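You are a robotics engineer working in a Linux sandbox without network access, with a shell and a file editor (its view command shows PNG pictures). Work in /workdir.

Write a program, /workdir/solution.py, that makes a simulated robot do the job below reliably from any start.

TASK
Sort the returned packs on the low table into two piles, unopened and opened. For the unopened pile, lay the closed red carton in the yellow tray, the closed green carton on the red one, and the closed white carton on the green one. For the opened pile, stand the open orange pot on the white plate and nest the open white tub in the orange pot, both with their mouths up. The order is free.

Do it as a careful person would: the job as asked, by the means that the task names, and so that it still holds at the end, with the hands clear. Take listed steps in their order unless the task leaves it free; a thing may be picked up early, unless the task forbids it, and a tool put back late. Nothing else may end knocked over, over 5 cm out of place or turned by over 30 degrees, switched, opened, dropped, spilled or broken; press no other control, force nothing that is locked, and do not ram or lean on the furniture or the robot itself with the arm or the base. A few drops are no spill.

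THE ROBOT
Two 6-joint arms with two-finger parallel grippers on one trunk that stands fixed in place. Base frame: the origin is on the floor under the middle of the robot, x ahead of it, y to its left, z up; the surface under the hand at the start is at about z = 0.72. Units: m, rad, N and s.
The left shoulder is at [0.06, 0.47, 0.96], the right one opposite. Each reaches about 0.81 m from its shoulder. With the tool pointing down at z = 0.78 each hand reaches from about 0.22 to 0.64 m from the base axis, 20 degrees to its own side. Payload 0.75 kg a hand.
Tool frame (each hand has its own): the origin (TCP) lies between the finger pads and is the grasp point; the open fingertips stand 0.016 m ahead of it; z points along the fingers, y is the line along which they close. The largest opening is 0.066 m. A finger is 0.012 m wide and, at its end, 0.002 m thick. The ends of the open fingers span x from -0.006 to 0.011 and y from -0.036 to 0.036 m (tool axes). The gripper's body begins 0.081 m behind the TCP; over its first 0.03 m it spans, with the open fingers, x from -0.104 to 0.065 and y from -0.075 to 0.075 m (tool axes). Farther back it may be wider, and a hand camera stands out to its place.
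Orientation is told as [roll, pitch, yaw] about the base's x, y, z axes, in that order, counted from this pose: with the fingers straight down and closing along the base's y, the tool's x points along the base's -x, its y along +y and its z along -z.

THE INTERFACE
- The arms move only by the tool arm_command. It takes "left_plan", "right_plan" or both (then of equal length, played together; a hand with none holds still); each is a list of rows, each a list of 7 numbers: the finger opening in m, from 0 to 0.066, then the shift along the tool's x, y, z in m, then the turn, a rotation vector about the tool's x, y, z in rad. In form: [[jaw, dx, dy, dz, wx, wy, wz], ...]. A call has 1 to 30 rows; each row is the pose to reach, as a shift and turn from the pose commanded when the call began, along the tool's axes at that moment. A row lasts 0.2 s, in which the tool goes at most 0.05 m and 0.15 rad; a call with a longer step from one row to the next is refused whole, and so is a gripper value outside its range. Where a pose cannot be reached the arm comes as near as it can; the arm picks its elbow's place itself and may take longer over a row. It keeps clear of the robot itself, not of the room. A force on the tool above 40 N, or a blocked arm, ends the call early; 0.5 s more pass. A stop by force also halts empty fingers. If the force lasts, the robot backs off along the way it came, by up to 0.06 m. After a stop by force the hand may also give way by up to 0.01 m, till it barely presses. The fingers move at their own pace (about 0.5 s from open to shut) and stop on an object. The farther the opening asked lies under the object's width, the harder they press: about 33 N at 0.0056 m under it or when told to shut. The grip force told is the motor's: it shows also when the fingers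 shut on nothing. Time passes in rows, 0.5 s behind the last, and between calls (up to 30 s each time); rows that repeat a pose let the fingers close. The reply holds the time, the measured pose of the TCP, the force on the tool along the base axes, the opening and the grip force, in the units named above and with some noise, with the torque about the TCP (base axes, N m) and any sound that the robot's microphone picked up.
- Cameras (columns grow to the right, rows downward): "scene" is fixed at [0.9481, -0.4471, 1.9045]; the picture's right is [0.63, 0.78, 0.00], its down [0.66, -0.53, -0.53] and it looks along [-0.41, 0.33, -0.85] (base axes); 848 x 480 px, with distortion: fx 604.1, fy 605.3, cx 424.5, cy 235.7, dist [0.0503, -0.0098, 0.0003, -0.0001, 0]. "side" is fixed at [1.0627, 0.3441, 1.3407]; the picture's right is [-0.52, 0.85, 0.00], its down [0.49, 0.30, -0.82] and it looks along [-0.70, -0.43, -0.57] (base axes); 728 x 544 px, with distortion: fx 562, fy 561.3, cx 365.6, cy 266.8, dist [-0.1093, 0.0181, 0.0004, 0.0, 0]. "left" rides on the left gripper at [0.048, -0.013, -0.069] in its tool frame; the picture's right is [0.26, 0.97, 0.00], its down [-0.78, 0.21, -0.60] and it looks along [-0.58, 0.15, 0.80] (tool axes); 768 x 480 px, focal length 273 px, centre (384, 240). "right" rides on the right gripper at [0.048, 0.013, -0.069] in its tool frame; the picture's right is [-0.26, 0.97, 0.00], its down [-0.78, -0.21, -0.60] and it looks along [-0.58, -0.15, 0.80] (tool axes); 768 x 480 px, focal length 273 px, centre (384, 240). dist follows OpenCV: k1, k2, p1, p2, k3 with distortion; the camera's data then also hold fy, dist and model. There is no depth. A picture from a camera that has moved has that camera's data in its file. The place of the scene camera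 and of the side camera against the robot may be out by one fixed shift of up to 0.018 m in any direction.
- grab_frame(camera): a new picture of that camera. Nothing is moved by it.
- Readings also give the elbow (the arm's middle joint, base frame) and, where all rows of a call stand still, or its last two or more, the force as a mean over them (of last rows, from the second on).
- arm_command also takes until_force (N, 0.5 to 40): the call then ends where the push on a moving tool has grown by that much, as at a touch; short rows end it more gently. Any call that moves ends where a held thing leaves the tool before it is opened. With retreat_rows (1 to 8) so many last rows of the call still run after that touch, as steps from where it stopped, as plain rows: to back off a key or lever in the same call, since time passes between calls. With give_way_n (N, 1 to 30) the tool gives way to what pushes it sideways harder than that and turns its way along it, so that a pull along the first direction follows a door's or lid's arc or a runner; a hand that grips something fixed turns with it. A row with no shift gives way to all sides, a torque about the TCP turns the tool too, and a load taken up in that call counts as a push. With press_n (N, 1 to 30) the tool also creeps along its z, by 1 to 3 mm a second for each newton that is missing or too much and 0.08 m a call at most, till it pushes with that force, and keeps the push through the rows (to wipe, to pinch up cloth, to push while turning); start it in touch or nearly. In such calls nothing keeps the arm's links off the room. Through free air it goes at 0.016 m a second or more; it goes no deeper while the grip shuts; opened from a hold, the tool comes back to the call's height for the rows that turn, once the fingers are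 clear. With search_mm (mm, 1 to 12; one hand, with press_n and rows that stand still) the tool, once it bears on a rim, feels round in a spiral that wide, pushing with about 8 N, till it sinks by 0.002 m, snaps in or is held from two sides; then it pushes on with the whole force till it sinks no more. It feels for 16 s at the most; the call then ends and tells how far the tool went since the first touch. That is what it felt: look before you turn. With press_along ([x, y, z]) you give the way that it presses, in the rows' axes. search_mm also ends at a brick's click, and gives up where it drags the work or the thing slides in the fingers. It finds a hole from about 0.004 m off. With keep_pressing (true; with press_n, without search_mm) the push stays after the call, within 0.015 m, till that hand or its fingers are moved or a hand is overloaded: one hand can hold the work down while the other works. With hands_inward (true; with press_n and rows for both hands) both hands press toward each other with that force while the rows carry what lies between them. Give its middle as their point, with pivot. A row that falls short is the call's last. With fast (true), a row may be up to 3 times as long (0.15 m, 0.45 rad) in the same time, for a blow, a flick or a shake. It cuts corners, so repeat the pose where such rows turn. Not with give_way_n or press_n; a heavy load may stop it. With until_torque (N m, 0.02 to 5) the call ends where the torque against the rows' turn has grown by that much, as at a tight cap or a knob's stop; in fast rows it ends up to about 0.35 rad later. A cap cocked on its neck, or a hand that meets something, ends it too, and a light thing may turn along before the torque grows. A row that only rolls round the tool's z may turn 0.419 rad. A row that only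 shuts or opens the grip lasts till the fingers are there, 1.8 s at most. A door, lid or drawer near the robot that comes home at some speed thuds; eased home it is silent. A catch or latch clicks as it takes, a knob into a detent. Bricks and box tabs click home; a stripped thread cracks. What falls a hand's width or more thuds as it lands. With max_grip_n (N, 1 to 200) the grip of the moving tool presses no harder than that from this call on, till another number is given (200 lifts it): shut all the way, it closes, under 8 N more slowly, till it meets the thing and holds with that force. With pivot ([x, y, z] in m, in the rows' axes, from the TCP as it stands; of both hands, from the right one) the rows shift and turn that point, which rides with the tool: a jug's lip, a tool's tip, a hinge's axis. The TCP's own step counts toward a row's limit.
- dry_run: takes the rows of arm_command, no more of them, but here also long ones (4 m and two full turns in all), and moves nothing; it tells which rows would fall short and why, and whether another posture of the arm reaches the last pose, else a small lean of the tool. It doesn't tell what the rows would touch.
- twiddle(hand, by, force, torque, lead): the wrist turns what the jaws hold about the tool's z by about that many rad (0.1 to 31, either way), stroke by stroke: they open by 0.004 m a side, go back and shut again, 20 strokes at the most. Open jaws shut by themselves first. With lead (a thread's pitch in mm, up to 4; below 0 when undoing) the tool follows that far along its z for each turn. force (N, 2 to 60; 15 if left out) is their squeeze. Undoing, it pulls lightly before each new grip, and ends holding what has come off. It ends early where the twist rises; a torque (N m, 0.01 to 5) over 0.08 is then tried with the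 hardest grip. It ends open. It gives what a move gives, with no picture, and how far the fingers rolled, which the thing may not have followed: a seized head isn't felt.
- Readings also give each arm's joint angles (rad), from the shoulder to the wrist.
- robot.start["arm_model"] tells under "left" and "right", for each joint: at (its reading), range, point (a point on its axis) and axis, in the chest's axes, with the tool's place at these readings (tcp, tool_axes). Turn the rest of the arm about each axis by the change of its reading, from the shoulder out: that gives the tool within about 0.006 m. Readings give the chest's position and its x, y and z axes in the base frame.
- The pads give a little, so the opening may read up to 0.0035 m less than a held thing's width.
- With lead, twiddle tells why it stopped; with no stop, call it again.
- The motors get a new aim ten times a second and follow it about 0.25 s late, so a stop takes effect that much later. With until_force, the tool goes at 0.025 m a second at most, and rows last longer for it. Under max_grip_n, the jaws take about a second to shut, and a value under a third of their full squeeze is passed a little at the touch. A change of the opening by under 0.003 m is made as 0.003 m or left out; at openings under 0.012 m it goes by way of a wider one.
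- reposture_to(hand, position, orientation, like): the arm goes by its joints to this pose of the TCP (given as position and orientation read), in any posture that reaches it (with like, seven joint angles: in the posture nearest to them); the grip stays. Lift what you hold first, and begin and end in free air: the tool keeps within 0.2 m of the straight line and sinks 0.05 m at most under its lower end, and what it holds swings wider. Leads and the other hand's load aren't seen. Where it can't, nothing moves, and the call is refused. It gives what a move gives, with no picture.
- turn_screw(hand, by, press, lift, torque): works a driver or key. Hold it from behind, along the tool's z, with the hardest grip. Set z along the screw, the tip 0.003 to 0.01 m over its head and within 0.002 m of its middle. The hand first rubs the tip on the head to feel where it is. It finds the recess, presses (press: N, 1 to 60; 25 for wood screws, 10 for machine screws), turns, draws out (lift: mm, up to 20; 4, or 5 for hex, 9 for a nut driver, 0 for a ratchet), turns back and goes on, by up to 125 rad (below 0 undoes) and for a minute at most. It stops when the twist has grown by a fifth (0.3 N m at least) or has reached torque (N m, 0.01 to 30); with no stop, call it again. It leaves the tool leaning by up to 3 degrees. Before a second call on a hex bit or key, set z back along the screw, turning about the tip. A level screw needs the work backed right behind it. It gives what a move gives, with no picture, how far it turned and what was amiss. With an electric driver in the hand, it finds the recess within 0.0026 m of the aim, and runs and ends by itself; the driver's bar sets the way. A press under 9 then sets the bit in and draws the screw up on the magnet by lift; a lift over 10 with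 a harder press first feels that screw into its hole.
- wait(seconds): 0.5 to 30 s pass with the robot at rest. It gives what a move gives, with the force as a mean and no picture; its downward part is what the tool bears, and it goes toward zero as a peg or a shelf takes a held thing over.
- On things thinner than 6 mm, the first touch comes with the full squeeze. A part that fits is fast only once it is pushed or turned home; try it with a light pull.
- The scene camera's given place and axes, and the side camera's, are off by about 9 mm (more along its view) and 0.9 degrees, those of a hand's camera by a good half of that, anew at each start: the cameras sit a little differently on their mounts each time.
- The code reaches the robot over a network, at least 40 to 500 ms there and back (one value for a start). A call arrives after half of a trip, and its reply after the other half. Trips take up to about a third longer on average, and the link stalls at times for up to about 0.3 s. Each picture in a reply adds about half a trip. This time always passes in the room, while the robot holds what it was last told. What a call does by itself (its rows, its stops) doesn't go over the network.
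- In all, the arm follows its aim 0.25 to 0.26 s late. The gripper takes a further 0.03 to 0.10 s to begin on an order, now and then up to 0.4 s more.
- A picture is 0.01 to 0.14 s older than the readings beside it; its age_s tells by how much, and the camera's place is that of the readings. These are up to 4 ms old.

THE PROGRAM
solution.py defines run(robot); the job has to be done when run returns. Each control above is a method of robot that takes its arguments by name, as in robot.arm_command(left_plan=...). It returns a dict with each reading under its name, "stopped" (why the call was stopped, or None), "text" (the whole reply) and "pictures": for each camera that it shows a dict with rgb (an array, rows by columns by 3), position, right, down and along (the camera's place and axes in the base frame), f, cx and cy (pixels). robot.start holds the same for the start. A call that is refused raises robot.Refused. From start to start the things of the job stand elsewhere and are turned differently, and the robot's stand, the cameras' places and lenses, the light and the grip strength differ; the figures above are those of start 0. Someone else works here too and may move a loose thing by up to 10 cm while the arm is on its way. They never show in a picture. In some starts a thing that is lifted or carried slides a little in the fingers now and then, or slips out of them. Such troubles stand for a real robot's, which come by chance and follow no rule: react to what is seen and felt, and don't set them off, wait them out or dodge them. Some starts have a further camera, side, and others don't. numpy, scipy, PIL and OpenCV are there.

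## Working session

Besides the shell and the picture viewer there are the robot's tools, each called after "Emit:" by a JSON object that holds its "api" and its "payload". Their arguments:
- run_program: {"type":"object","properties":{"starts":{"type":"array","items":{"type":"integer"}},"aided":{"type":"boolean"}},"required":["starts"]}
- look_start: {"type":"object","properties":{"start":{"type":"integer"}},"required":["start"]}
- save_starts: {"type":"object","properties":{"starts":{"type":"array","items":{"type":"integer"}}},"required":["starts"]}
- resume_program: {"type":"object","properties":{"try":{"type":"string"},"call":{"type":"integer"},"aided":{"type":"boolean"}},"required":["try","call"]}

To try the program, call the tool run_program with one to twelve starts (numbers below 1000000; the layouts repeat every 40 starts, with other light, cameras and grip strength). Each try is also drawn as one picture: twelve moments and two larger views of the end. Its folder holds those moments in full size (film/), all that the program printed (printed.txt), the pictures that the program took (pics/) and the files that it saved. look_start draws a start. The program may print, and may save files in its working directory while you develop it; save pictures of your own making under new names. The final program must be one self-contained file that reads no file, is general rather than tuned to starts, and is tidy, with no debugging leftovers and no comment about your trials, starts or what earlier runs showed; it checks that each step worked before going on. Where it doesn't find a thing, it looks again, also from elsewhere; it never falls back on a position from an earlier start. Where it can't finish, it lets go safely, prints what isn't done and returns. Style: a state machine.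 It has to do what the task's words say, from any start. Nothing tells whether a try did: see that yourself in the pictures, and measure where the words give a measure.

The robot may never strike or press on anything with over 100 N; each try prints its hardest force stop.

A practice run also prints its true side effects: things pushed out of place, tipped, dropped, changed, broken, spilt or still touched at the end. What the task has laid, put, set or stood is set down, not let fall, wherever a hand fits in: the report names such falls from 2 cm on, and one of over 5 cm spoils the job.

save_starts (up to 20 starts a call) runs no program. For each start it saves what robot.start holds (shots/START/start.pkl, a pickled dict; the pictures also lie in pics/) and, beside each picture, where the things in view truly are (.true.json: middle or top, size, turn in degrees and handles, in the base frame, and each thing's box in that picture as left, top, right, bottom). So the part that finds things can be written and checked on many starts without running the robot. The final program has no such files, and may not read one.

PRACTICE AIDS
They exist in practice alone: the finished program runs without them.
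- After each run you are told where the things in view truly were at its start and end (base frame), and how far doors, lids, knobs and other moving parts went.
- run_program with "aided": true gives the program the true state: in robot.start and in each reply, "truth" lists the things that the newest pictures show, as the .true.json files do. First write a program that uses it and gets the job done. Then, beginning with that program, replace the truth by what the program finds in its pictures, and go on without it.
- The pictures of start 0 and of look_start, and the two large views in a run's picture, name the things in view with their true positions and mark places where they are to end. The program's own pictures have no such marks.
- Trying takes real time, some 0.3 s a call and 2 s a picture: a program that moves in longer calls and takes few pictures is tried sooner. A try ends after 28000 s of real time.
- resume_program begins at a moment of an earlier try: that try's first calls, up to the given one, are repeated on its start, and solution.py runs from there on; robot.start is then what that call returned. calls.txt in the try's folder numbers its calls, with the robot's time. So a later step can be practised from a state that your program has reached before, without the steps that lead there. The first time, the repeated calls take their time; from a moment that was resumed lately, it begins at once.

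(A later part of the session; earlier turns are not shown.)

View /workdir/dev/ends_023.png

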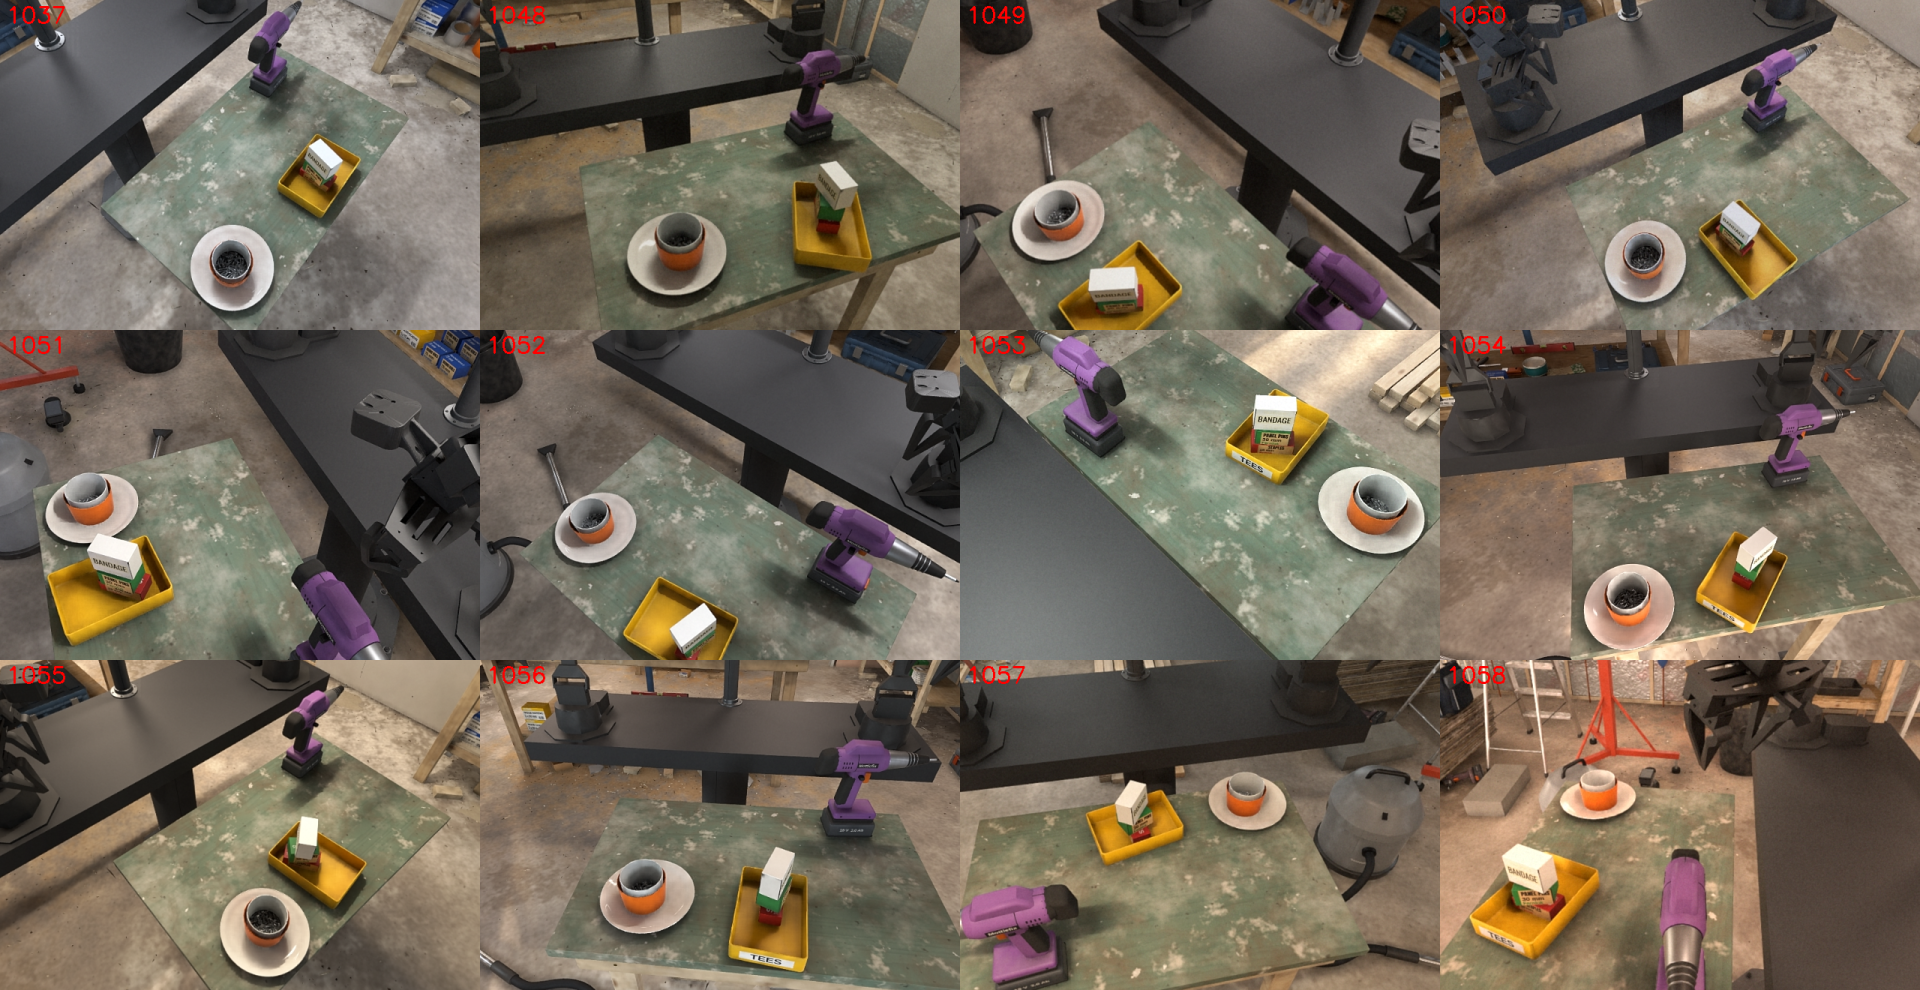

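Emit:
{"api": "run_program", "payload": {"starts": [1059,1060,1061,1062,1063,1064,1065,1066,1067,1068,1069,1070]}}

```text
start 1059: the program ran to its end; ended at 496 s after 328 calls; force stops 1, the hardest at 40 N; side effects: none; picture: runs/024_start1059/film.png
truly, at the start (base frame, m): staples box middle [0.335, 0.206, 0.735], turned -7.0 degrees; tees tray top [0.695, 0.14, 0.723], turned -155.0 degrees; panel pins box middle [0.375, 0.096, 0.74], turned 87.0 degrees; bandage box middle [0.495, 0.241, 0.75], turned 82.0 degrees; screw pot middle [0.326, -0.045, 0.75], turned -117.0 degrees; side plate top [0.656, -0.147, 0.726], turned -121.0 degrees; screw tub middle [0.446, -0.207, 0.755], turned -80.0 degrees; screw pot top [0.326, -0.045, 0.724], turned -117.0 degrees; screw gun middle [0.349, 0.4, 0.877], turned 95.0 degrees; screw gun direction switch middle [0.357, 0.381, 0.894], slid to 0.0 (shut 0.0, open 0.012); screw gun trigger middle [0.349, 0.4, 0.883], slid to -0.0 (shut 0.0, open 0.006); battery pack middle [0.35, 0.39, 0.749], turned 95.0 degrees; screw gun chuck middle [0.337, 0.537, 0.93], turned to 0.0 degrees (shut 0.0, open 360.0); side plate middle [0.656, -0.147, 0.73], turned -121.0 degrees; tees tray middle [0.695, 0.14, 0.742], turned -155.0 degrees
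truly, at the end (base frame, m): staples box middle [0.675, 0.172, 0.739], turned 168.0 degrees; tees tray top [0.695, 0.14, 0.723], turned -156.0 degrees; panel pins box middle [0.675, 0.173, 0.774], turned -12.0 degrees; bandage box middle [0.674, 0.173, 0.824], turned 153.0 degrees; screw pot middle [0.647, -0.155, 0.756], turned -89.0 degrees; screw tub middle [0.646, -0.153, 0.765], turned -140.0 degrees; screw pot top [0.647, -0.155, 0.73], turned -89.0 degrees; screw gun direction switch middle [0.357, 0.381, 0.894], slid to 0.0 (shut 0.0, open 0.012); screw gun middle [0.349, 0.4, 0.877], turned 95.0 degrees; screw gun trigger middle [0.349, 0.4, 0.883], slid to -0.0 (shut 0.0, open 0.006); screw gun chuck middle [0.337, 0.537, 0.93], turned to 0.0 degrees (shut 0.0, open 360.0); battery pack middle [0.35, 0.39, 0.749], turned 95.0 degrees
truly, parts that move: screw gun direction switch slides from 0 (shut) to 12 (open) mm: 0 at the start, 0 to 0 on the way, 0 at the end; screw gun trigger slides from 0 (shut) to 6 (open) mm: -0 at the start, -0 to -0 on the way, -0 at the end; screw gun chuck turns from 0 (shut) to 360 (open) degrees: 0 at the start, 0 to 0 on the way, 0 at the end
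APPROACH: the orange pot isn't where it was
Both piles stand.

start 1060: the program ran to its end; ended at 456 s after 321 calls; force stops 0; side effects: none; picture: runs/024_start1060/film.png
truly, at the start (base frame, m): staples box middle [0.612, -0.148, 0.735], turned 19.0 degrees; tees tray top [0.323, -0.154, 0.723], turned 157.0 degrees; panel pins box middle [0.488, -0.077, 0.74], turned -23.0 degrees; bandage box middle [0.466, -0.179, 0.75], turned -94.0 degrees; screw pot middle [0.485, 0.111, 0.75], turned 86.0 degrees; side plate top [0.266, 0.185, 0.726], turned -90.0 degrees; screw tub middle [0.613, 0.24, 0.755], turned -25.0 degrees; screw pot top [0.485, 0.111, 0.724], turned 86.0 degrees; side plate middle [0.266, 0.185, 0.73], turned -90.0 degrees; tees tray middle [0.323, -0.154, 0.742], turned 157.0 degrees; screw gun direction switch middle [0.593, -0.331, 0.894], slid to 0.0 (shut 0.0, open 0.012); screw gun middle [0.601, -0.35, 0.877], turned -85.0 degrees; screw gun trigger middle [0.601, -0.35, 0.883], slid to -0.0 (shut 0.0, open 0.006)
truly, at the end (base frame, m): staples box middle [0.331, -0.162, 0.739], turned -22.0 degrees; tees tray top [0.324, -0.153, 0.723], turned 157.0 degrees; panel pins box middle [0.33, -0.161, 0.774], turned 159.0 degrees; bandage box middle [0.329, -0.159, 0.824], turned 158.0 degrees; screw pot middle [0.267, 0.177, 0.756], turned 40.0 degrees; screw tub middle [0.268, 0.178, 0.765], turned 17.0 degrees; screw pot top [0.267, 0.177, 0.73], turned 40.0 degrees; screw gun direction switch middle [0.593, -0.331, 0.894], slid to 0.0 (shut 0.0, open 0.012); screw gun chuck middle [0.613, -0.487, 0.93], turned to 0.0 degrees (shut 0.0, open 360.0); screw gun middle [0.601, -0.35, 0.877], turned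 -85.0 degrees; screw gun trigger middle [0.601, -0.35, 0.883], slid to -0.0 (shut 0.0, open 0.006); side plate middle [0.266, 0.185, 0.73], turned -90.0 degrees
truly, parts that move: screw gun direction switch slides from 0 (shut) to 12 (open) mm: 0 at the start, 0 to 0 on the way, 0 at the end; screw gun trigger slides from 0 (shut) to 6 (open) mm: -0 at the start, -0 to -0 on the way, -0 at the end; screw gun chuck turns from 0 (shut) to 360 (open) degrees: 0 at the start, 0 to 0 on the way, 0 at the end
Both piles stand.

start 1061: the program ran to its end; ended at 547 s after 358 calls; force stops 0; side effects: none; picture: runs/024_start1061/film.png
truly, at the start (base frame, m): staples box middle [0.247, 0.024, 0.735], turned -87.0 degrees; tees tray top [0.608, 0.099, 0.723], turned 164.0 degrees; panel pins box middle [0.415, -0.071, 0.74], turned 96.0 degrees; bandage box middle [0.405, 0.049, 0.75], turned 89.0 degrees; screw pot middle [0.31, -0.133, 0.75], turned 87.0 degrees; side plate top [0.599, -0.211, 0.726], turned 80.0 degrees; screw tub middle [0.309, -0.291, 0.755], turned -14.0 degrees; screw pot top [0.31, -0.133, 0.724], turned 87.0 degrees; screw gun middle [0.299, 0.3, 0.877], turned 95.0 degrees; screw gun direction switch middle [0.307, 0.281, 0.894], slid to 0.0 (shut 0.0, open 0.012); screw gun trigger middle [0.299, 0.3, 0.883], slid to -0.0 (shut 0.0, open 0.006); battery pack middle [0.3, 0.29, 0.749], turned 95.0 degrees; side plate middle [0.599, -0.211, 0.73], turned 80.0 degrees; tees tray middle [0.608, 0.099, 0.742], turned 164.0 degrees; screw gun chuck middle [0.287, 0.437, 0.93], turned to 0.0 degrees (shut 0.0, open 360.0)
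truly, at the end (base frame, m): staples box middle [0.608, 0.12, 0.739], turned -14.0 degrees; tees tray top [0.608, 0.099, 0.723], turned 164.0 degrees; panel pins box middle [0.607, 0.12, 0.774], turned 136.0 degrees; bandage box middle [0.606, 0.12, 0.824], turned 152.0 degrees; screw pot middle [0.594, -0.217, 0.756], turned 110.0 degrees; side plate top [0.599, -0.211, 0.726], turned 80.0 degrees; screw tub middle [0.595, -0.217, 0.765], turned 80.0 degrees; screw pot top [0.594, -0.217, 0.73], turned 110.0 degrees; screw gun chuck middle [0.287, 0.437, 0.93], turned to 0.0 degrees (shut 0.0, open 360.0); screw gun direction switch middle [0.307, 0.281, 0.894], slid to 0.0 (shut 0.0, open 0.012); screw gun trigger middle [0.299, 0.3, 0.883], slid to -0.0 (shut 0.0, open 0.006); screw gun middle [0.299, 0.3, 0.877], turned 95.0 degrees; battery pack middle [0.3, 0.29, 0.749], turned 95.0 degrees
truly, parts that move: screw gun direction switch slides from 0 (shut) to 12 (open) mm: 0 at the start, 0 to 0 on the way, 0 at the end; screw gun trigger slides from 0 (shut) to 6 (open) mm: -0 at the start, -0 to -0 on the way, -0 at the end; screw gun chuck turns from 0 (shut) to 360 (open) degrees: 0 at the start, 0 to 0 on the way, 0 at the end
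APPROACH: the red carton isn't where it was
CARRY: the left arm stopped: stopped in row 5 (left hand): the held thing left the tool; the commanded pose is now the measured one
Both piles stand.

start 1062: the program ran to its end; ended at 564 s after 430 calls; force stops 0; side effects: none; picture: runs/024_start1062/film.png
truly, at the start (base frame, m): staples box middle [0.442, 0.166, 0.735], turned 115.0 degrees; tees tray top [0.632, 0.071, 0.723], turned 92.0 degrees; panel pins box middle [0.299, 0.005, 0.74], turned 56.0 degrees; bandage box middle [0.529, 0.203, 0.75], turned 68.0 degrees; screw pot middle [0.463, -0.027, 0.75], turned -177.0 degrees; side plate top [0.646, -0.181, 0.726], turned -8.0 degrees; screw tub middle [0.318, -0.129, 0.755], turned -166.0 degrees; screw pot top [0.463, -0.027, 0.724], turned -177.0 degrees; screw gun middle [0.349, 0.35, 0.877], turned 95.0 degrees; screw gun direction switch middle [0.357, 0.331, 0.894], slid to 0.0 (shut 0.0, open 0.012); screw gun trigger middle [0.349, 0.35, 0.883], slid to -0.0 (shut 0.0, open 0.006); battery pack middle [0.35, 0.34, 0.749], turned 95.0 degrees; tees tray middle [0.632, 0.071, 0.742], turned 92.0 degrees; side plate middle [0.646, -0.181, 0.73], turned -8.0 degrees
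truly, at the end (base frame, m): staples box middle [0.6, 0.061, 0.739], turned 172.0 degrees; tees tray top [0.632, 0.071, 0.723], turned 92.0 degrees; panel pins box middle [0.598, 0.063, 0.774], turned 141.0 degrees; bandage box middle [0.594, 0.067, 0.824], turned 143.0 degrees; screw pot middle [0.643, -0.178, 0.756], turned 175.0 degrees; screw tub middle [0.645, -0.178, 0.765], turned -99.0 degrees; screw pot top [0.643, -0.178, 0.73], turned 175.0 degrees; screw gun direction switch middle [0.357, 0.331, 0.894], slid to 0.0 (shut 0.0, open 0.012); screw gun middle [0.349, 0.35, 0.877], turned 95.0 degrees; screw gun trigger middle [0.349, 0.35, 0.883], slid to -0.0 (shut 0.0, open 0.006); battery pack middle [0.35, 0.34, 0.749], turned 95.0 degrees
truly, parts that move: screw gun direction switch slides from 0 (shut) to 12 (open) mm: 0 at the start, 0 to 0 on the way, 0 at the end; screw gun trigger slides from 0 (shut) to 6 (open) mm: -0 at the start, -0 to -0 on the way, -0 at the end; screw gun chuck turns from 0 (shut) to 360 (open) degrees: 0 at the start, 0 to 0 on the way, 0 at the end
CARRY: the left arm stopped: stopped in row 7 (left hand): the held thing left the tool; the commanded pose is now the measured one
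CARRY: the left arm stopped: stopped in row 6 (left hand): the held thing left the tool; the commanded pose is now the measured one
Both piles stand.

start 1063: the program ran to its end; ended at 425 s after 345 calls; force stops 0; side effects: none; picture: runs/024_start1063/film.png
truly, at the start (base frame, m): staples box middle [0.46, 0.156, 0.735], turned 48.0 degrees; tees tray top [0.659, 0.16, 0.723], turned 44.0 degrees; panel pins box middle [0.309, 0.088, 0.74], turned 84.0 degrees; bandage box middle [0.448, 0.019, 0.75], turned -108.0 degrees; screw pot middle [0.374, -0.129, 0.75], turned -51.0 degrees; side plate top [0.625, -0.171, 0.726], turned -101.0 degrees; screw tub middle [0.347, -0.291, 0.755], turned 1.0 degrees; screw pot top [0.374, -0.129, 0.724], turned -51.0 degrees; screw gun middle [0.349, 0.3, 0.877], turned 95.0 degrees; screw gun direction switch middle [0.357, 0.281, 0.894], slid to 0.0 (shut 0.0, open 0.012); screw gun trigger middle [0.349, 0.3, 0.883], slid to -0.0 (shut 0.0, open 0.006); battery pack middle [0.35, 0.29, 0.749], turned 95.0 degrees; screw gun chuck middle [0.337, 0.437, 0.93], turned to 0.0 degrees (shut 0.0, open 360.0); side plate middle [0.625, -0.171, 0.73], turned -101.0 degrees; tees tray middle [0.659, 0.16, 0.742], turned 44.0 degrees
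truly, at the end (base frame, m): staples box middle [0.638, 0.173, 0.739], turned 127.0 degrees; tees tray top [0.659, 0.16, 0.723], turned 44.0 degrees; panel pins box middle [0.641, 0.173, 0.774], turned -52.0 degrees; bandage box middle [0.642, 0.176, 0.824], turned -51.0 degrees; screw pot middle [0.622, -0.168, 0.756], turned -120.0 degrees; screw tub middle [0.622, -0.168, 0.765], turned -143.0 degrees; screw gun chuck middle [0.337, 0.437, 0.93], turned to 0.0 degrees (shut 0.0, open 360.0); screw gun direction switch middle [0.357, 0.281, 0.894], slid to 0.0 (shut 0.0, open 0.012); screw gun trigger middle [0.349, 0.3, 0.883], slid to -0.0 (shut 0.0, open 0.006); screw gun middle [0.349, 0.3, 0.877], turned 95.0 degrees; battery pack middle [0.35, 0.29, 0.749], turned 95.0 degrees
truly, parts that move: screw gun direction switch slides from 0 (shut) to 12 (open) mm: 0 at the start, 0 to 0 on the way, 0 at the end; screw gun trigger slides from 0 (shut) to 6 (open) mm: -0 at the start, -0 to -0 on the way, -0 at the end; screw gun chuck turns from 0 (shut) to 360 (open) degrees: 0 at the start, 0 to 0 on the way, 0 at the end
APPROACH: the white carton isn't where it was
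Both piles stand.

start 1064: the program ran to its end; ended at 398 s after 318 calls; force stops 0; side effects: none; picture: runs/024_start1064/film.png
truly, at the start (base frame, m): staples box middle [0.339, 0.168, 0.735], turned 4.0 degrees; tees tray top [0.63, 0.108, 0.723], turned -88.0 degrees; panel pins box middle [0.361, 0.086, 0.74], turned 106.0 degrees; bandage box middle [0.433, 0.213, 0.75], turned 105.0 degrees; screw pot middle [0.327, -0.056, 0.75], turned 108.0 degrees; side plate top [0.591, -0.131, 0.726], turned 170.0 degrees; screw tub middle [0.369, -0.187, 0.755], turned -173.0 degrees; screw pot top [0.327, -0.056, 0.724], turned 108.0 degrees; screw gun middle [0.299, 0.4, 0.877], turned 95.0 degrees; screw gun direction switch middle [0.307, 0.381, 0.894], slid to 0.0 (shut 0.0, open 0.012); screw gun trigger middle [0.299, 0.4, 0.883], slid to -0.0 (shut 0.0, open 0.006); side plate middle [0.591, -0.131, 0.73], turned 170.0 degrees; battery pack middle [0.3, 0.39, 0.749], turned 95.0 degrees
truly, at the end (base frame, m): staples box middle [0.614, 0.1, 0.739], turned -6.0 degrees; tees tray top [0.631, 0.108, 0.723], turned -88.0 degrees; panel pins box middle [0.612, 0.101, 0.774], turned 160.0 degrees; bandage box middle [0.611, 0.1, 0.824], turned -35.0 degrees; screw pot middle [0.589, -0.132, 0.756], turned 120.0 degrees; side plate top [0.591, -0.131, 0.726], turned 170.0 degrees; screw tub middle [0.589, -0.131, 0.765], turned -85.0 degrees; screw pot top [0.589, -0.132, 0.73], turned 120.0 degrees; screw gun direction switch middle [0.307, 0.381, 0.894], slid to 0.0 (shut 0.0, open 0.012); screw gun middle [0.299, 0.4, 0.877], turned 95.0 degrees; screw gun trigger middle [0.299, 0.4, 0.883], slid to -0.0 (shut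 0.0, open 0.006); screw gun chuck middle [0.287, 0.537, 0.93], turned to 0.0 degrees (shut 0.0, open 360.0); battery pack middle [0.3, 0.39, 0.749], turned 95.0 degrees
truly, parts that move: screw gun direction switch slides from 0 (shut) to 12 (open) mm: 0 at the start, 0 to 0 on the way, 0 at the end; screw gun trigger slides from 0 (shut) to 6 (open) mm: -0 at the start, -0 to -0 on the way, -0 at the end; screw gun chuck turns from 0 (shut) to 360 (open) degrees: 0 at the start, 0 to 0 on the way, 0 at the end
APPROACH: the green carton isn't where it was
Both piles stand.

start 1065: the program ran to its end; ended at 381 s after 311 calls; force stops 0; side effects: none; picture: runs/024_start1065/film.png
truly, at the start (base frame, m): staples box middle [0.314, 0.199, 0.735], turned -18.0 degrees; tees tray top [0.65, 0.117, 0.723], turned 178.0 degrees; panel pins box middle [0.458, 0.002, 0.74], turned -161.0 degrees; bandage box middle [0.474, 0.22, 0.75], turned 83.0 degrees; screw pot middle [0.327, -0.107, 0.75], turned -162.0 degrees; side plate top [0.62, -0.172, 0.726], turned 107.0 degrees; screw tub middle [0.328, -0.256, 0.755], turned 162.0 degrees; screw pot top [0.327, -0.107, 0.724], turned -162.0 degrees; screw gun middle [0.299, 0.35, 0.877], turned 95.0 degrees; screw gun direction switch middle [0.307, 0.331, 0.894], slid to 0.0 (shut 0.0, open 0.012); screw gun trigger middle [0.299, 0.35, 0.883], slid to -0.0 (shut 0.0, open 0.006); battery pack middle [0.3, 0.34, 0.749], turned 95.0 degrees; screw gun chuck middle [0.287, 0.487, 0.93], turned to 0.0 degrees (shut 0.0, open 360.0); tees tray middle [0.65, 0.117, 0.742], turned 178.0 degrees
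truly, at the end (base frame, m): staples box middle [0.654, 0.132, 0.739], turned 175.0 degrees; tees tray top [0.65, 0.117, 0.723], turned 178.0 degrees; panel pins box middle [0.653, 0.134, 0.774], turned 160.0 degrees; bandage box middle [0.654, 0.135, 0.824], turned 160.0 degrees; screw pot middle [0.618, -0.167, 0.756], turned -124.0 degrees; side plate top [0.62, -0.172, 0.726], turned 107.0 degrees; screw tub middle [0.619, -0.168, 0.765], turned -146.0 degrees; screw pot top [0.618, -0.167, 0.73], turned -124.0 degrees; screw gun chuck middle [0.287, 0.487, 0.93], turned to 0.0 degrees (shut 0.0, open 360.0); screw gun direction switch middle [0.307, 0.331, 0.894], slid to 0.0 (shut 0.0, open 0.012); screw gun middle [0.299, 0.35, 0.877], turned 95.0 degrees; screw gun trigger middle [0.299, 0.35, 0.883], slid to -0.0 (shut 0.0, open 0.006); battery pack middle [0.3, 0.34, 0.749], turned 95.0 degrees
truly, parts that move: screw gun direction switch slides from 0 (shut) to 12 (open) mm: 0 at the start, 0 to 0 on the way, 0 at the end; screw gun trigger slides from 0 (shut) to 6 (open) mm: -0 at the start, -0 to -0 on the way, -0 at the end; screw gun chuck turns from 0 (shut) to 360 (open) degrees: 0 at the start, 0 to 0 on the way, 0 at the end
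Both piles stand.

start 1066: the program ran to its end; ended at 405 s after 313 calls; force stops 0; side effects: none; picture: runs/024_start1066/film.png
truly, at the start (base frame, m): staples box middle [0.318, 0.269, 0.735], turned 159.0 degrees; tees tray top [0.603, 0.13, 0.723], turned -180.0 degrees; panel pins box middle [0.353, 0.152, 0.74], turned 49.0 degrees; bandage box middle [0.478, 0.233, 0.75], turned -114.0 degrees; screw pot middle [0.382, -0.037, 0.75], turned 13.0 degrees; side plate top [0.621, -0.123, 0.726], turned 174.0 degrees; screw tub middle [0.322, -0.157, 0.755], turned 91.0 degrees; screw pot top [0.382, -0.037, 0.724], turned 13.0 degrees; screw gun middle [0.349, 0.4, 0.877], turned 95.0 degrees; screw gun direction switch middle [0.357, 0.381, 0.894], slid to 0.0 (shut 0.0, open 0.012); screw gun trigger middle [0.349, 0.4, 0.883], slid to -0.0 (shut 0.0, open 0.006); screw gun chuck middle [0.337, 0.537, 0.93], turned to 0.0 degrees (shut 0.0, open 360.0); battery pack middle [0.35, 0.39, 0.749], turned 95.0 degrees; side plate middle [0.621, -0.123, 0.73], turned 174.0 degrees; tees tray middle [0.603, 0.13, 0.742], turned -180.0 degrees
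truly, at the end (base frame, m): staples box middle [0.616, 0.122, 0.739], turned -1.0 degrees; tees tray top [0.604, 0.13, 0.723], turned 180.0 degrees; panel pins box middle [0.615, 0.121, 0.774], turned -17.0 degrees; bandage box middle [0.616, 0.119, 0.824], turned 164.0 degrees; screw pot middle [0.621, -0.128, 0.756], turned -58.0 degrees; screw tub middle [0.62, -0.127, 0.765], turned 7.0 degrees; screw gun direction switch middle [0.357, 0.381, 0.894], slid to 0.0 (shut 0.0, open 0.012); screw gun middle [0.349, 0.4, 0.877], turned 95.0 degrees; screw gun trigger middle [0.349, 0.4, 0.883], slid to -0.0 (shut 0.0, open 0.006); screw gun chuck middle [0.337, 0.537, 0.93], turned to 0.0 degrees (shut 0.0, open 360.0); battery pack middle [0.35, 0.39, 0.749], turned 95.0 degrees
truly, parts that move: screw gun direction switch slides from 0 (shut) to 12 (open) mm: 0 at the start, 0 to 0 on the way, 0 at the end; screw gun trigger slides from 0 (shut) to 6 (open) mm: -0 at the start, -0 to -0 on the way, -0 at the end; screw gun chuck turns from 0 (shut) to 360 (open) degrees: 0 at the start, 0 to 0 on the way, 0 at the end
Both piles stand.

start 1067: the program ran to its end; ended at 526 s after 368 calls; force stops 0; side effects: none; picture: runs/024_start1067/film.png
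truly, at the start (base frame, m): staples box middle [0.278, 0.019, 0.735], turned 121.0 degrees; tees tray top [0.609, 0.057, 0.723], turned 81.0 degrees; panel pins box middle [0.402, -0.043, 0.74], turned 95.0 degrees; bandage box middle [0.432, 0.118, 0.75], turned -112.0 degrees; screw pot middle [0.36, -0.172, 0.75], turned -7.0 degrees; side plate top [0.623, -0.247, 0.726], turned -121.0 degrees; screw tub middle [0.408, -0.301, 0.755], turned 127.0 degrees; screw pot top [0.36, -0.172, 0.724], turned -7.0 degrees; screw gun middle [0.299, 0.3, 0.877], turned 95.0 degrees; screw gun direction switch middle [0.307, 0.281, 0.894], slid to 0.0 (shut 0.0, open 0.012); screw gun trigger middle [0.299, 0.3, 0.883], slid to -0.0 (shut 0.0, open 0.006); side plate middle [0.623, -0.247, 0.73], turned -121.0 degrees; battery pack middle [0.3, 0.29, 0.749], turned 95.0 degrees; tees tray middle [0.609, 0.057, 0.742], turned 81.0 degrees; screw gun chuck middle [0.287, 0.437, 0.93], turned to 0.0 degrees (shut 0.0, open 360.0)
truly, at the end (base frame, m): staples box middle [0.572, 0.068, 0.739], turned 164.0 degrees; tees tray top [0.609, 0.057, 0.723], turned 81.0 degrees; panel pins box middle [0.571, 0.069, 0.774], turned 148.0 degrees; bandage box middle [0.572, 0.071, 0.824], turned -31.0 degrees; screw pot middle [0.618, -0.243, 0.756], turned 30.0 degrees; side plate top [0.623, -0.247, 0.726], turned -121.0 degrees; screw tub middle [0.618, -0.243, 0.765], turned 164.0 degrees; screw pot top [0.618, -0.243, 0.73], turned 30.0 degrees; screw gun chuck middle [0.287, 0.437, 0.93], turned to 0.0 degrees (shut 0.0, open 360.0); screw gun direction switch middle [0.307, 0.281, 0.894], slid to 0.0 (shut 0.0, open 0.012); screw gun middle [0.299, 0.3, 0.877], turned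 95.0 degrees; screw gun trigger middle [0.299, 0.3, 0.883], slid to -0.0 (shut 0.0, open 0.006); battery pack middle [0.3, 0.29, 0.749], turned 95.0 degrees
truly, parts that move: screw gun direction switch slides from 0 (shut) to 12 (open) mm: 0 at the start, 0 to 0 on the way, 0 at the end; screw gun trigger slides from 0 (shut) to 6 (open) mm: -0 at the start, -0 to -0 on the way, -0 at the end; screw gun chuck turns from 0 (shut) to 360 (open) degrees: 0 at the start, 0 to 0 on the way, 0 at the end
APPROACH: the orange pot isn't where it was
Both piles stand.

start 1068: the program ran to its end; ended at 507 s after 353 calls; force stops 0; side effects: none; picture: runs/024_start1068/film.png
truly, at the start (base frame, m): staples box middle [0.342, 0.196, 0.735], turned -118.0 degrees; tees tray top [0.629, 0.057, 0.723], turned 171.0 degrees; panel pins box middle [0.321, 0.027, 0.74], turned 60.0 degrees; bandage box middle [0.479, 0.097, 0.75], turned 171.0 degrees; screw pot middle [0.331, -0.094, 0.75], turned 13.0 degrees; side plate top [0.652, -0.222, 0.726], turned 96.0 degrees; screw tub middle [0.459, -0.234, 0.755], turned -117.0 degrees; screw pot top [0.331, -0.094, 0.724], turned 13.0 degrees; screw gun middle [0.349, 0.35, 0.877], turned 95.0 degrees; screw gun direction switch middle [0.357, 0.33, 0.894], slid to 0.0 (shut 0.0, open 0.012); screw gun trigger middle [0.349, 0.35, 0.883], slid to -0.0 (shut 0.0, open 0.006); screw gun chuck middle [0.337, 0.487, 0.93], turned to 0.0 degrees (shut 0.0, open 360.0); battery pack middle [0.35, 0.34, 0.749], turned 95.0 degrees
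truly, at the end (base frame, m): staples box middle [0.639, 0.085, 0.739], turned 162.0 degrees; tees tray top [0.628, 0.057, 0.723], turned 170.0 degrees; panel pins box middle [0.639, 0.085, 0.774], turned 146.0 degrees; bandage box middle [0.64, 0.084, 0.824], turned 148.0 degrees; screw pot middle [0.65, -0.228, 0.756], turned 27.0 degrees; side plate top [0.652, -0.222, 0.726], turned 96.0 degrees; screw tub middle [0.651, -0.227, 0.765], turned -42.0 degrees; screw pot top [0.65, -0.228, 0.73], turned 27.0 degrees; screw gun chuck middle [0.337, 0.487, 0.93], turned to 0.0 degrees (shut 0.0, open 360.0); screw gun direction switch middle [0.357, 0.33, 0.894], slid to 0.0 (shut 0.0, open 0.012); screw gun middle [0.349, 0.35, 0.877], turned 95.0 degrees; screw gun trigger middle [0.349, 0.35, 0.883], slid to -0.0 (shut 0.0, open 0.006); battery pack middle [0.35, 0.34, 0.749], turned 95.0 degrees
truly, parts that move: screw gun direction switch slides from 0 (shut) to 12 (open) mm: 0 at the start, 0 to 0 on the way, 0 at the end; screw gun trigger slides from 0 (shut) to 6 (open) mm: -0 at the start, -0 to -0 on the way, -0 at the end; screw gun chuck turns from 0 (shut) to 360 (open) degrees: 0 at the start, 0 to 0 on the way, 0 at the end
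Both piles stand.

start 1069: the program ran to its end; ended at 710 s after 467 calls; force stops 0; side effects: none; picture: runs/024_start1069/film.png
truly, at the start (base frame, m): staples box middle [0.399, 0.179, 0.735], turned 7.0 degrees; tees tray top [0.676, 0.128, 0.723], turned -51.0 degrees; panel pins box middle [0.386, 0.094, 0.74], turned 122.0 degrees; bandage box middle [0.472, 0.073, 0.75], turned -83.0 degrees; screw pot middle [0.405, -0.129, 0.75], turned 116.0 degrees; side plate top [0.659, -0.196, 0.726], turned 21.0 degrees; screw tub middle [0.303, -0.284, 0.755], turned -94.0 degrees; screw pot top [0.405, -0.129, 0.724], turned 116.0 degrees; screw gun middle [0.349, 0.3, 0.877], turned 95.0 degrees; screw gun direction switch middle [0.357, 0.281, 0.894], slid to 0.0 (shut 0.0, open 0.012); screw gun trigger middle [0.349, 0.3, 0.883], slid to -0.0 (shut 0.0, open 0.006); screw gun chuck middle [0.337, 0.437, 0.93], turned to 0.0 degrees (shut 0.0, open 360.0); battery pack middle [0.35, 0.29, 0.749], turned 95.0 degrees; side plate middle [0.659, -0.196, 0.73], turned 21.0 degrees
truly, at the end (base frame, m): staples box middle [0.649, 0.101, 0.739], turned 130.0 degrees; tees tray top [0.677, 0.127, 0.723], turned -51.0 degrees; panel pins box middle [0.646, 0.101, 0.774], turned 145.0 degrees; bandage box middle [0.647, 0.1, 0.824], turned -35.0 degrees; screw pot middle [0.656, -0.2, 0.756], turned -53.0 degrees; screw tub middle [0.657, -0.199, 0.765], turned 27.0 degrees; screw gun chuck middle [0.337, 0.437, 0.93], turned to 0.0 degrees (shut 0.0, open 360.0); screw gun direction switch middle [0.357, 0.281, 0.894], slid to 0.0 (shut 0.0, open 0.012); screw gun trigger middle [0.349, 0.3, 0.883], slid to -0.0 (shut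 0.0, open 0.006); screw gun middle [0.349, 0.3, 0.877], turned 95.0 degrees; battery pack middle [0.35, 0.29, 0.749], turned 95.0 degrees
truly, parts that move: screw gun direction switch slides from 0 (shut) to 12 (open) mm: 0 at the start, 0 to 0 on the way, 0 at the end; screw gun trigger slides from 0 (shut) to 6 (open) mm: -0 at the start, -0 to -0 on the way, -0 at the end; screw gun chuck turns from 0 (shut) to 360 (open) degrees: 0 at the start, 0 to 0 on the way, 0 at the end
APPROACH: the orange pot isn't where it was
Both piles stand.

start 1070: the program ran to its end; ended at 544 s after 358 calls; force stops 0; side effects: none; picture: runs/024_start1070/film.png
truly, at the start (base frame, m): staples box middle [0.338, 0.097, 0.735], turned 137.0 degrees; tees tray top [0.653, 0.088, 0.723], turned 98.0 degrees; panel pins box middle [0.307, -0.059, 0.74], turned 134.0 degrees; bandage box middle [0.473, 0.063, 0.75], turned 94.0 degrees; screw pot middle [0.438, -0.122, 0.75], turned 71.0 degrees; side plate top [0.651, -0.207, 0.726], turned -91.0 degrees; screw tub middle [0.373, -0.298, 0.755], turned 103.0 degrees; screw pot top [0.438, -0.122, 0.724], turned 71.0 degrees; screw gun middle [0.349, 0.3, 0.877], turned 95.0 degrees; screw gun direction switch middle [0.357, 0.28, 0.894], slid to 0.0 (shut 0.0, open 0.012); battery pack middle [0.35, 0.29, 0.749], turned 95.0 degrees; tees tray middle [0.653, 0.088, 0.742], turned 98.0 degrees; screw gun chuck middle [0.337, 0.437, 0.93], turned to 0.0 degrees (shut 0.0, open 360.0)
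truly, at the end (base frame, m): staples box middle [0.628, 0.092, 0.739], turned -47.0 degrees; tees tray top [0.653, 0.088, 0.723], turned 98.0 degrees; panel pins box middle [0.627, 0.093, 0.774], turned 147.0 degrees; bandage box middle [0.626, 0.095, 0.824], turned 149.0 degrees; screw pot middle [0.65, -0.211, 0.756], turned -12.0 degrees; side plate top [0.651, -0.207, 0.726], turned -91.0 degrees; screw tub middle [0.65, -0.21, 0.765], turned 27.0 degrees; screw pot top [0.65, -0.211, 0.73], turned -12.0 degrees; screw gun chuck middle [0.337, 0.437, 0.93], turned to 0.0 degrees (shut 0.0, open 360.0); screw gun direction switch middle [0.357, 0.28, 0.894], slid to 0.0 (shut 0.0, open 0.012); screw gun middle [0.349, 0.3, 0.877], turned 95.0 degrees; battery pack middle [0.35, 0.29, 0.749], turned 95.0 degrees
truly, parts that move: screw gun direction switch slides from 0 (shut) to 12 (open) mm: 0 at the start, 0 to 0 on the way, 0 at the end; screw gun chuck turns from 0 (shut) to 360 (open) degrees: 0 at the start, 0 to 0 on the way, 0 at the end
Both piles stand.
```

```bash
cd /workdir; python3 - <<'EOF'
import glob,cv2,numpy as np
ims=[]
for d in sorted(glob.glob('runs/024_start*')):
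    f=sorted(glob.glob(d+'/pics/*_scene.png'))[-1]
    im=cv2.imread(f)[0:480,80:780].copy()
    cv2.putText(im,d[-4:],(8,30),0,1,(0,0,255),2); ims.append(cv2.resize(im,(480,330),interpolation=cv2.INTER_AREA))
cv2.imwrite('dev/ends_024.png',np.vstack([np.hstack(ims[i:i+4]) for i in (0,4,8)]))
rows=[]
for s,n in ((1061,30),(1062,40)):
    fs=sorted(glob.glob(f'runs/024_start{s}/pics/*_left.png'))[-n:]
    for f in fs:
        im=cv2.resize(cv2.imread(f),(192,120),interpolation=cv2.INTER_AREA); cv2.putText(im,f'{s%100}:'+f.split('/')[-1][:3],(3,14),0,0.5,(0,255,255),2); rows.append(im)
cv2.imwrite('dev/slips_024.png',np.vstack([np.hstack(rows[i:i+10]) for i in range(0,70,10)]))
EOF
```

```text
(no output)
```

View /workdir/dev/ends_024.png

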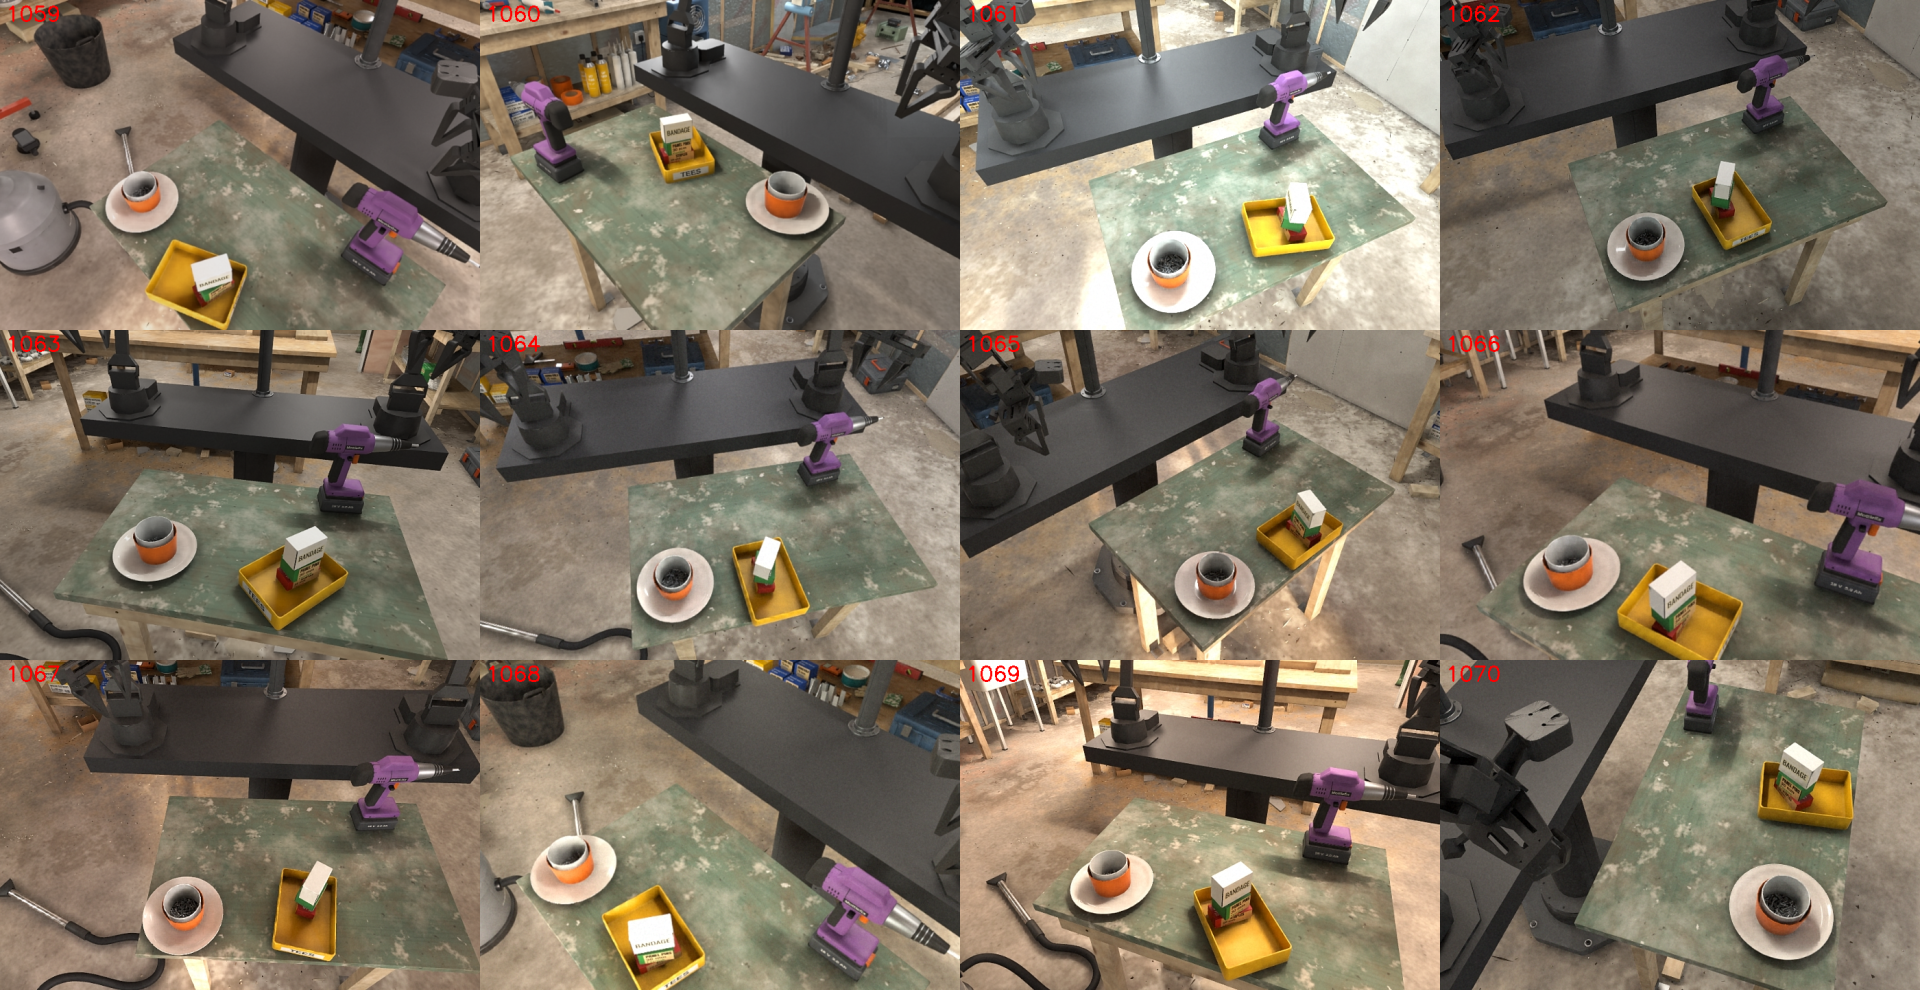

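View /workdir/dev/slips_024.png

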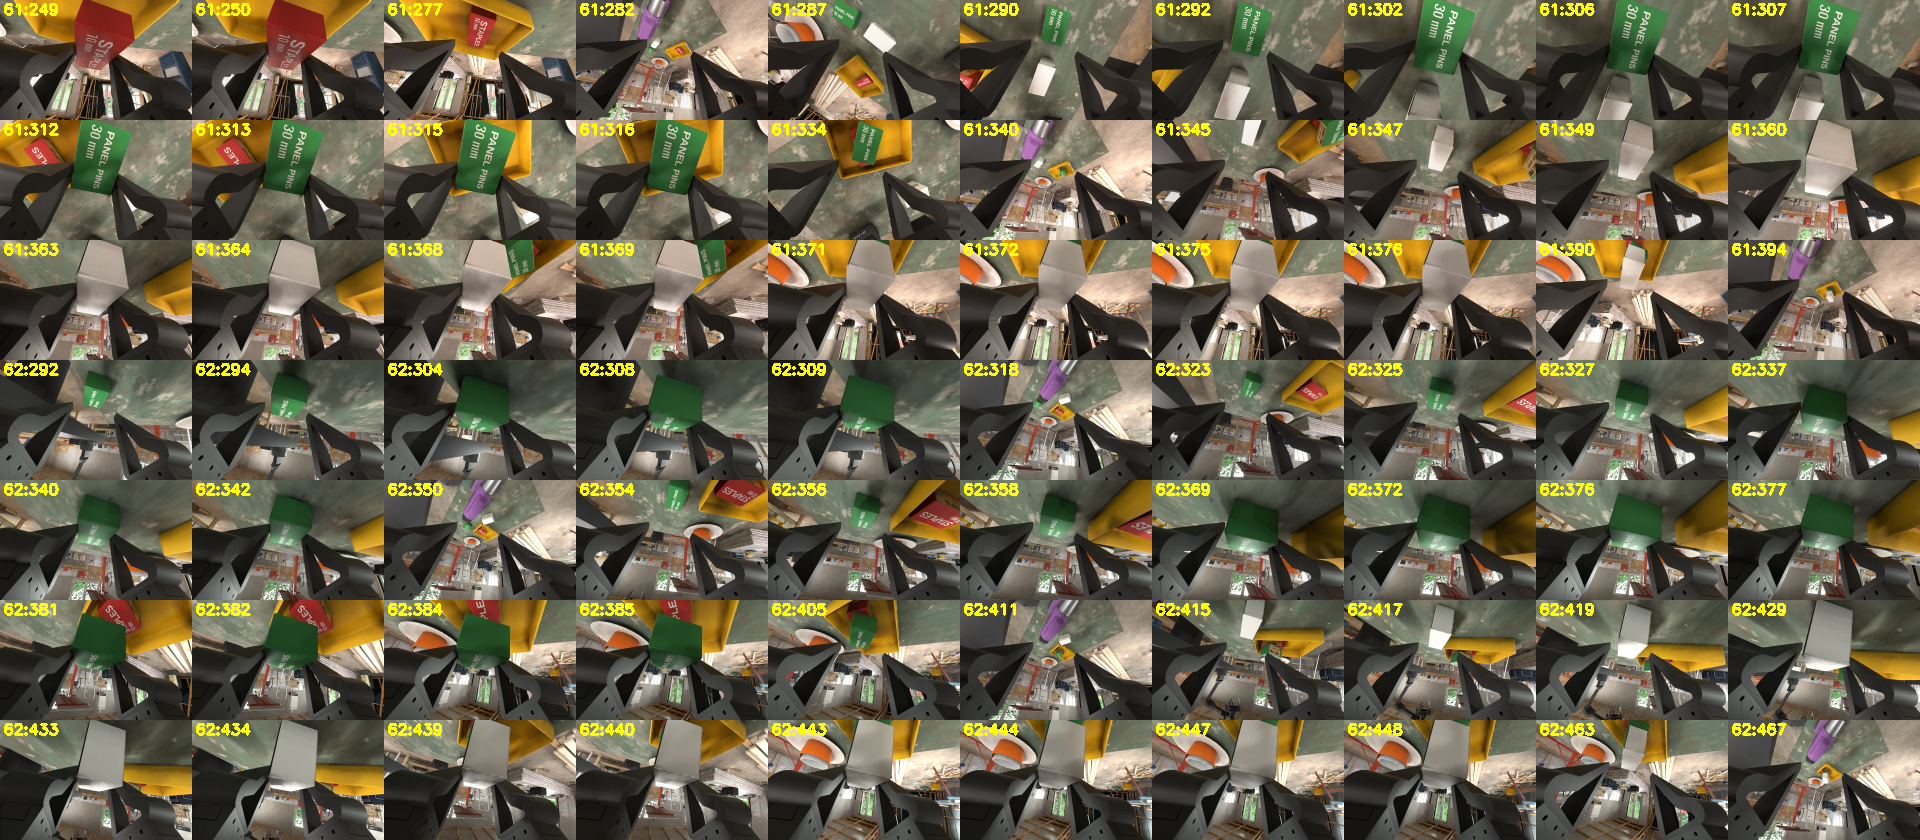

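```bash
cd /workdir; md5sum solution.py runs/024_start1070/solution.py runs/023_start1037/solution.py; grep -nE "open\(|pickle|truth|import os|debug|TODO" solution.py; python3 - <<'EOF'
import glob,cv2,numpy as np
fs=sorted(glob.glob('runs/024_start1061/pics/*_left.png'))[-48:-28]
rows=[]
for f in fs:
    im=cv2.resize(cv2.imread(f),(256,160),interpolation=cv2.INTER_AREA); cv2.putText(im,f.split('/')[-1][:3],(3,14),0,0.5,(0,255,255),2); rows.append(im)
cv2.imwrite('dev/slips_024.png',np.vstack([np.hstack(rows[i:i+5]) for i in range(0,20,5)]))
EOF
```

```text
af209e8796b3cab31a0f8fb37d036b60  solution.py
af209e8796b3cab31a0f8fb37d036b60  runs/024_start1070/solution.py
af209e8796b3cab31a0f8fb37d036b60  runs/023_start1037/solution.py
```

View /workdir/dev/slips_024.png

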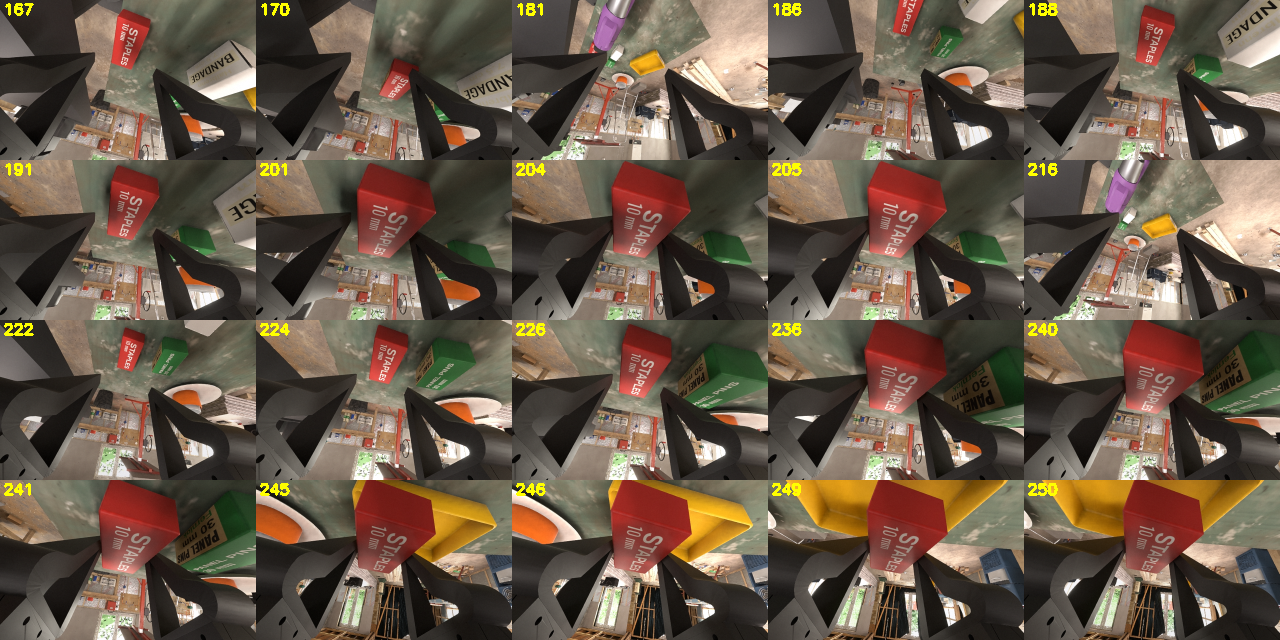

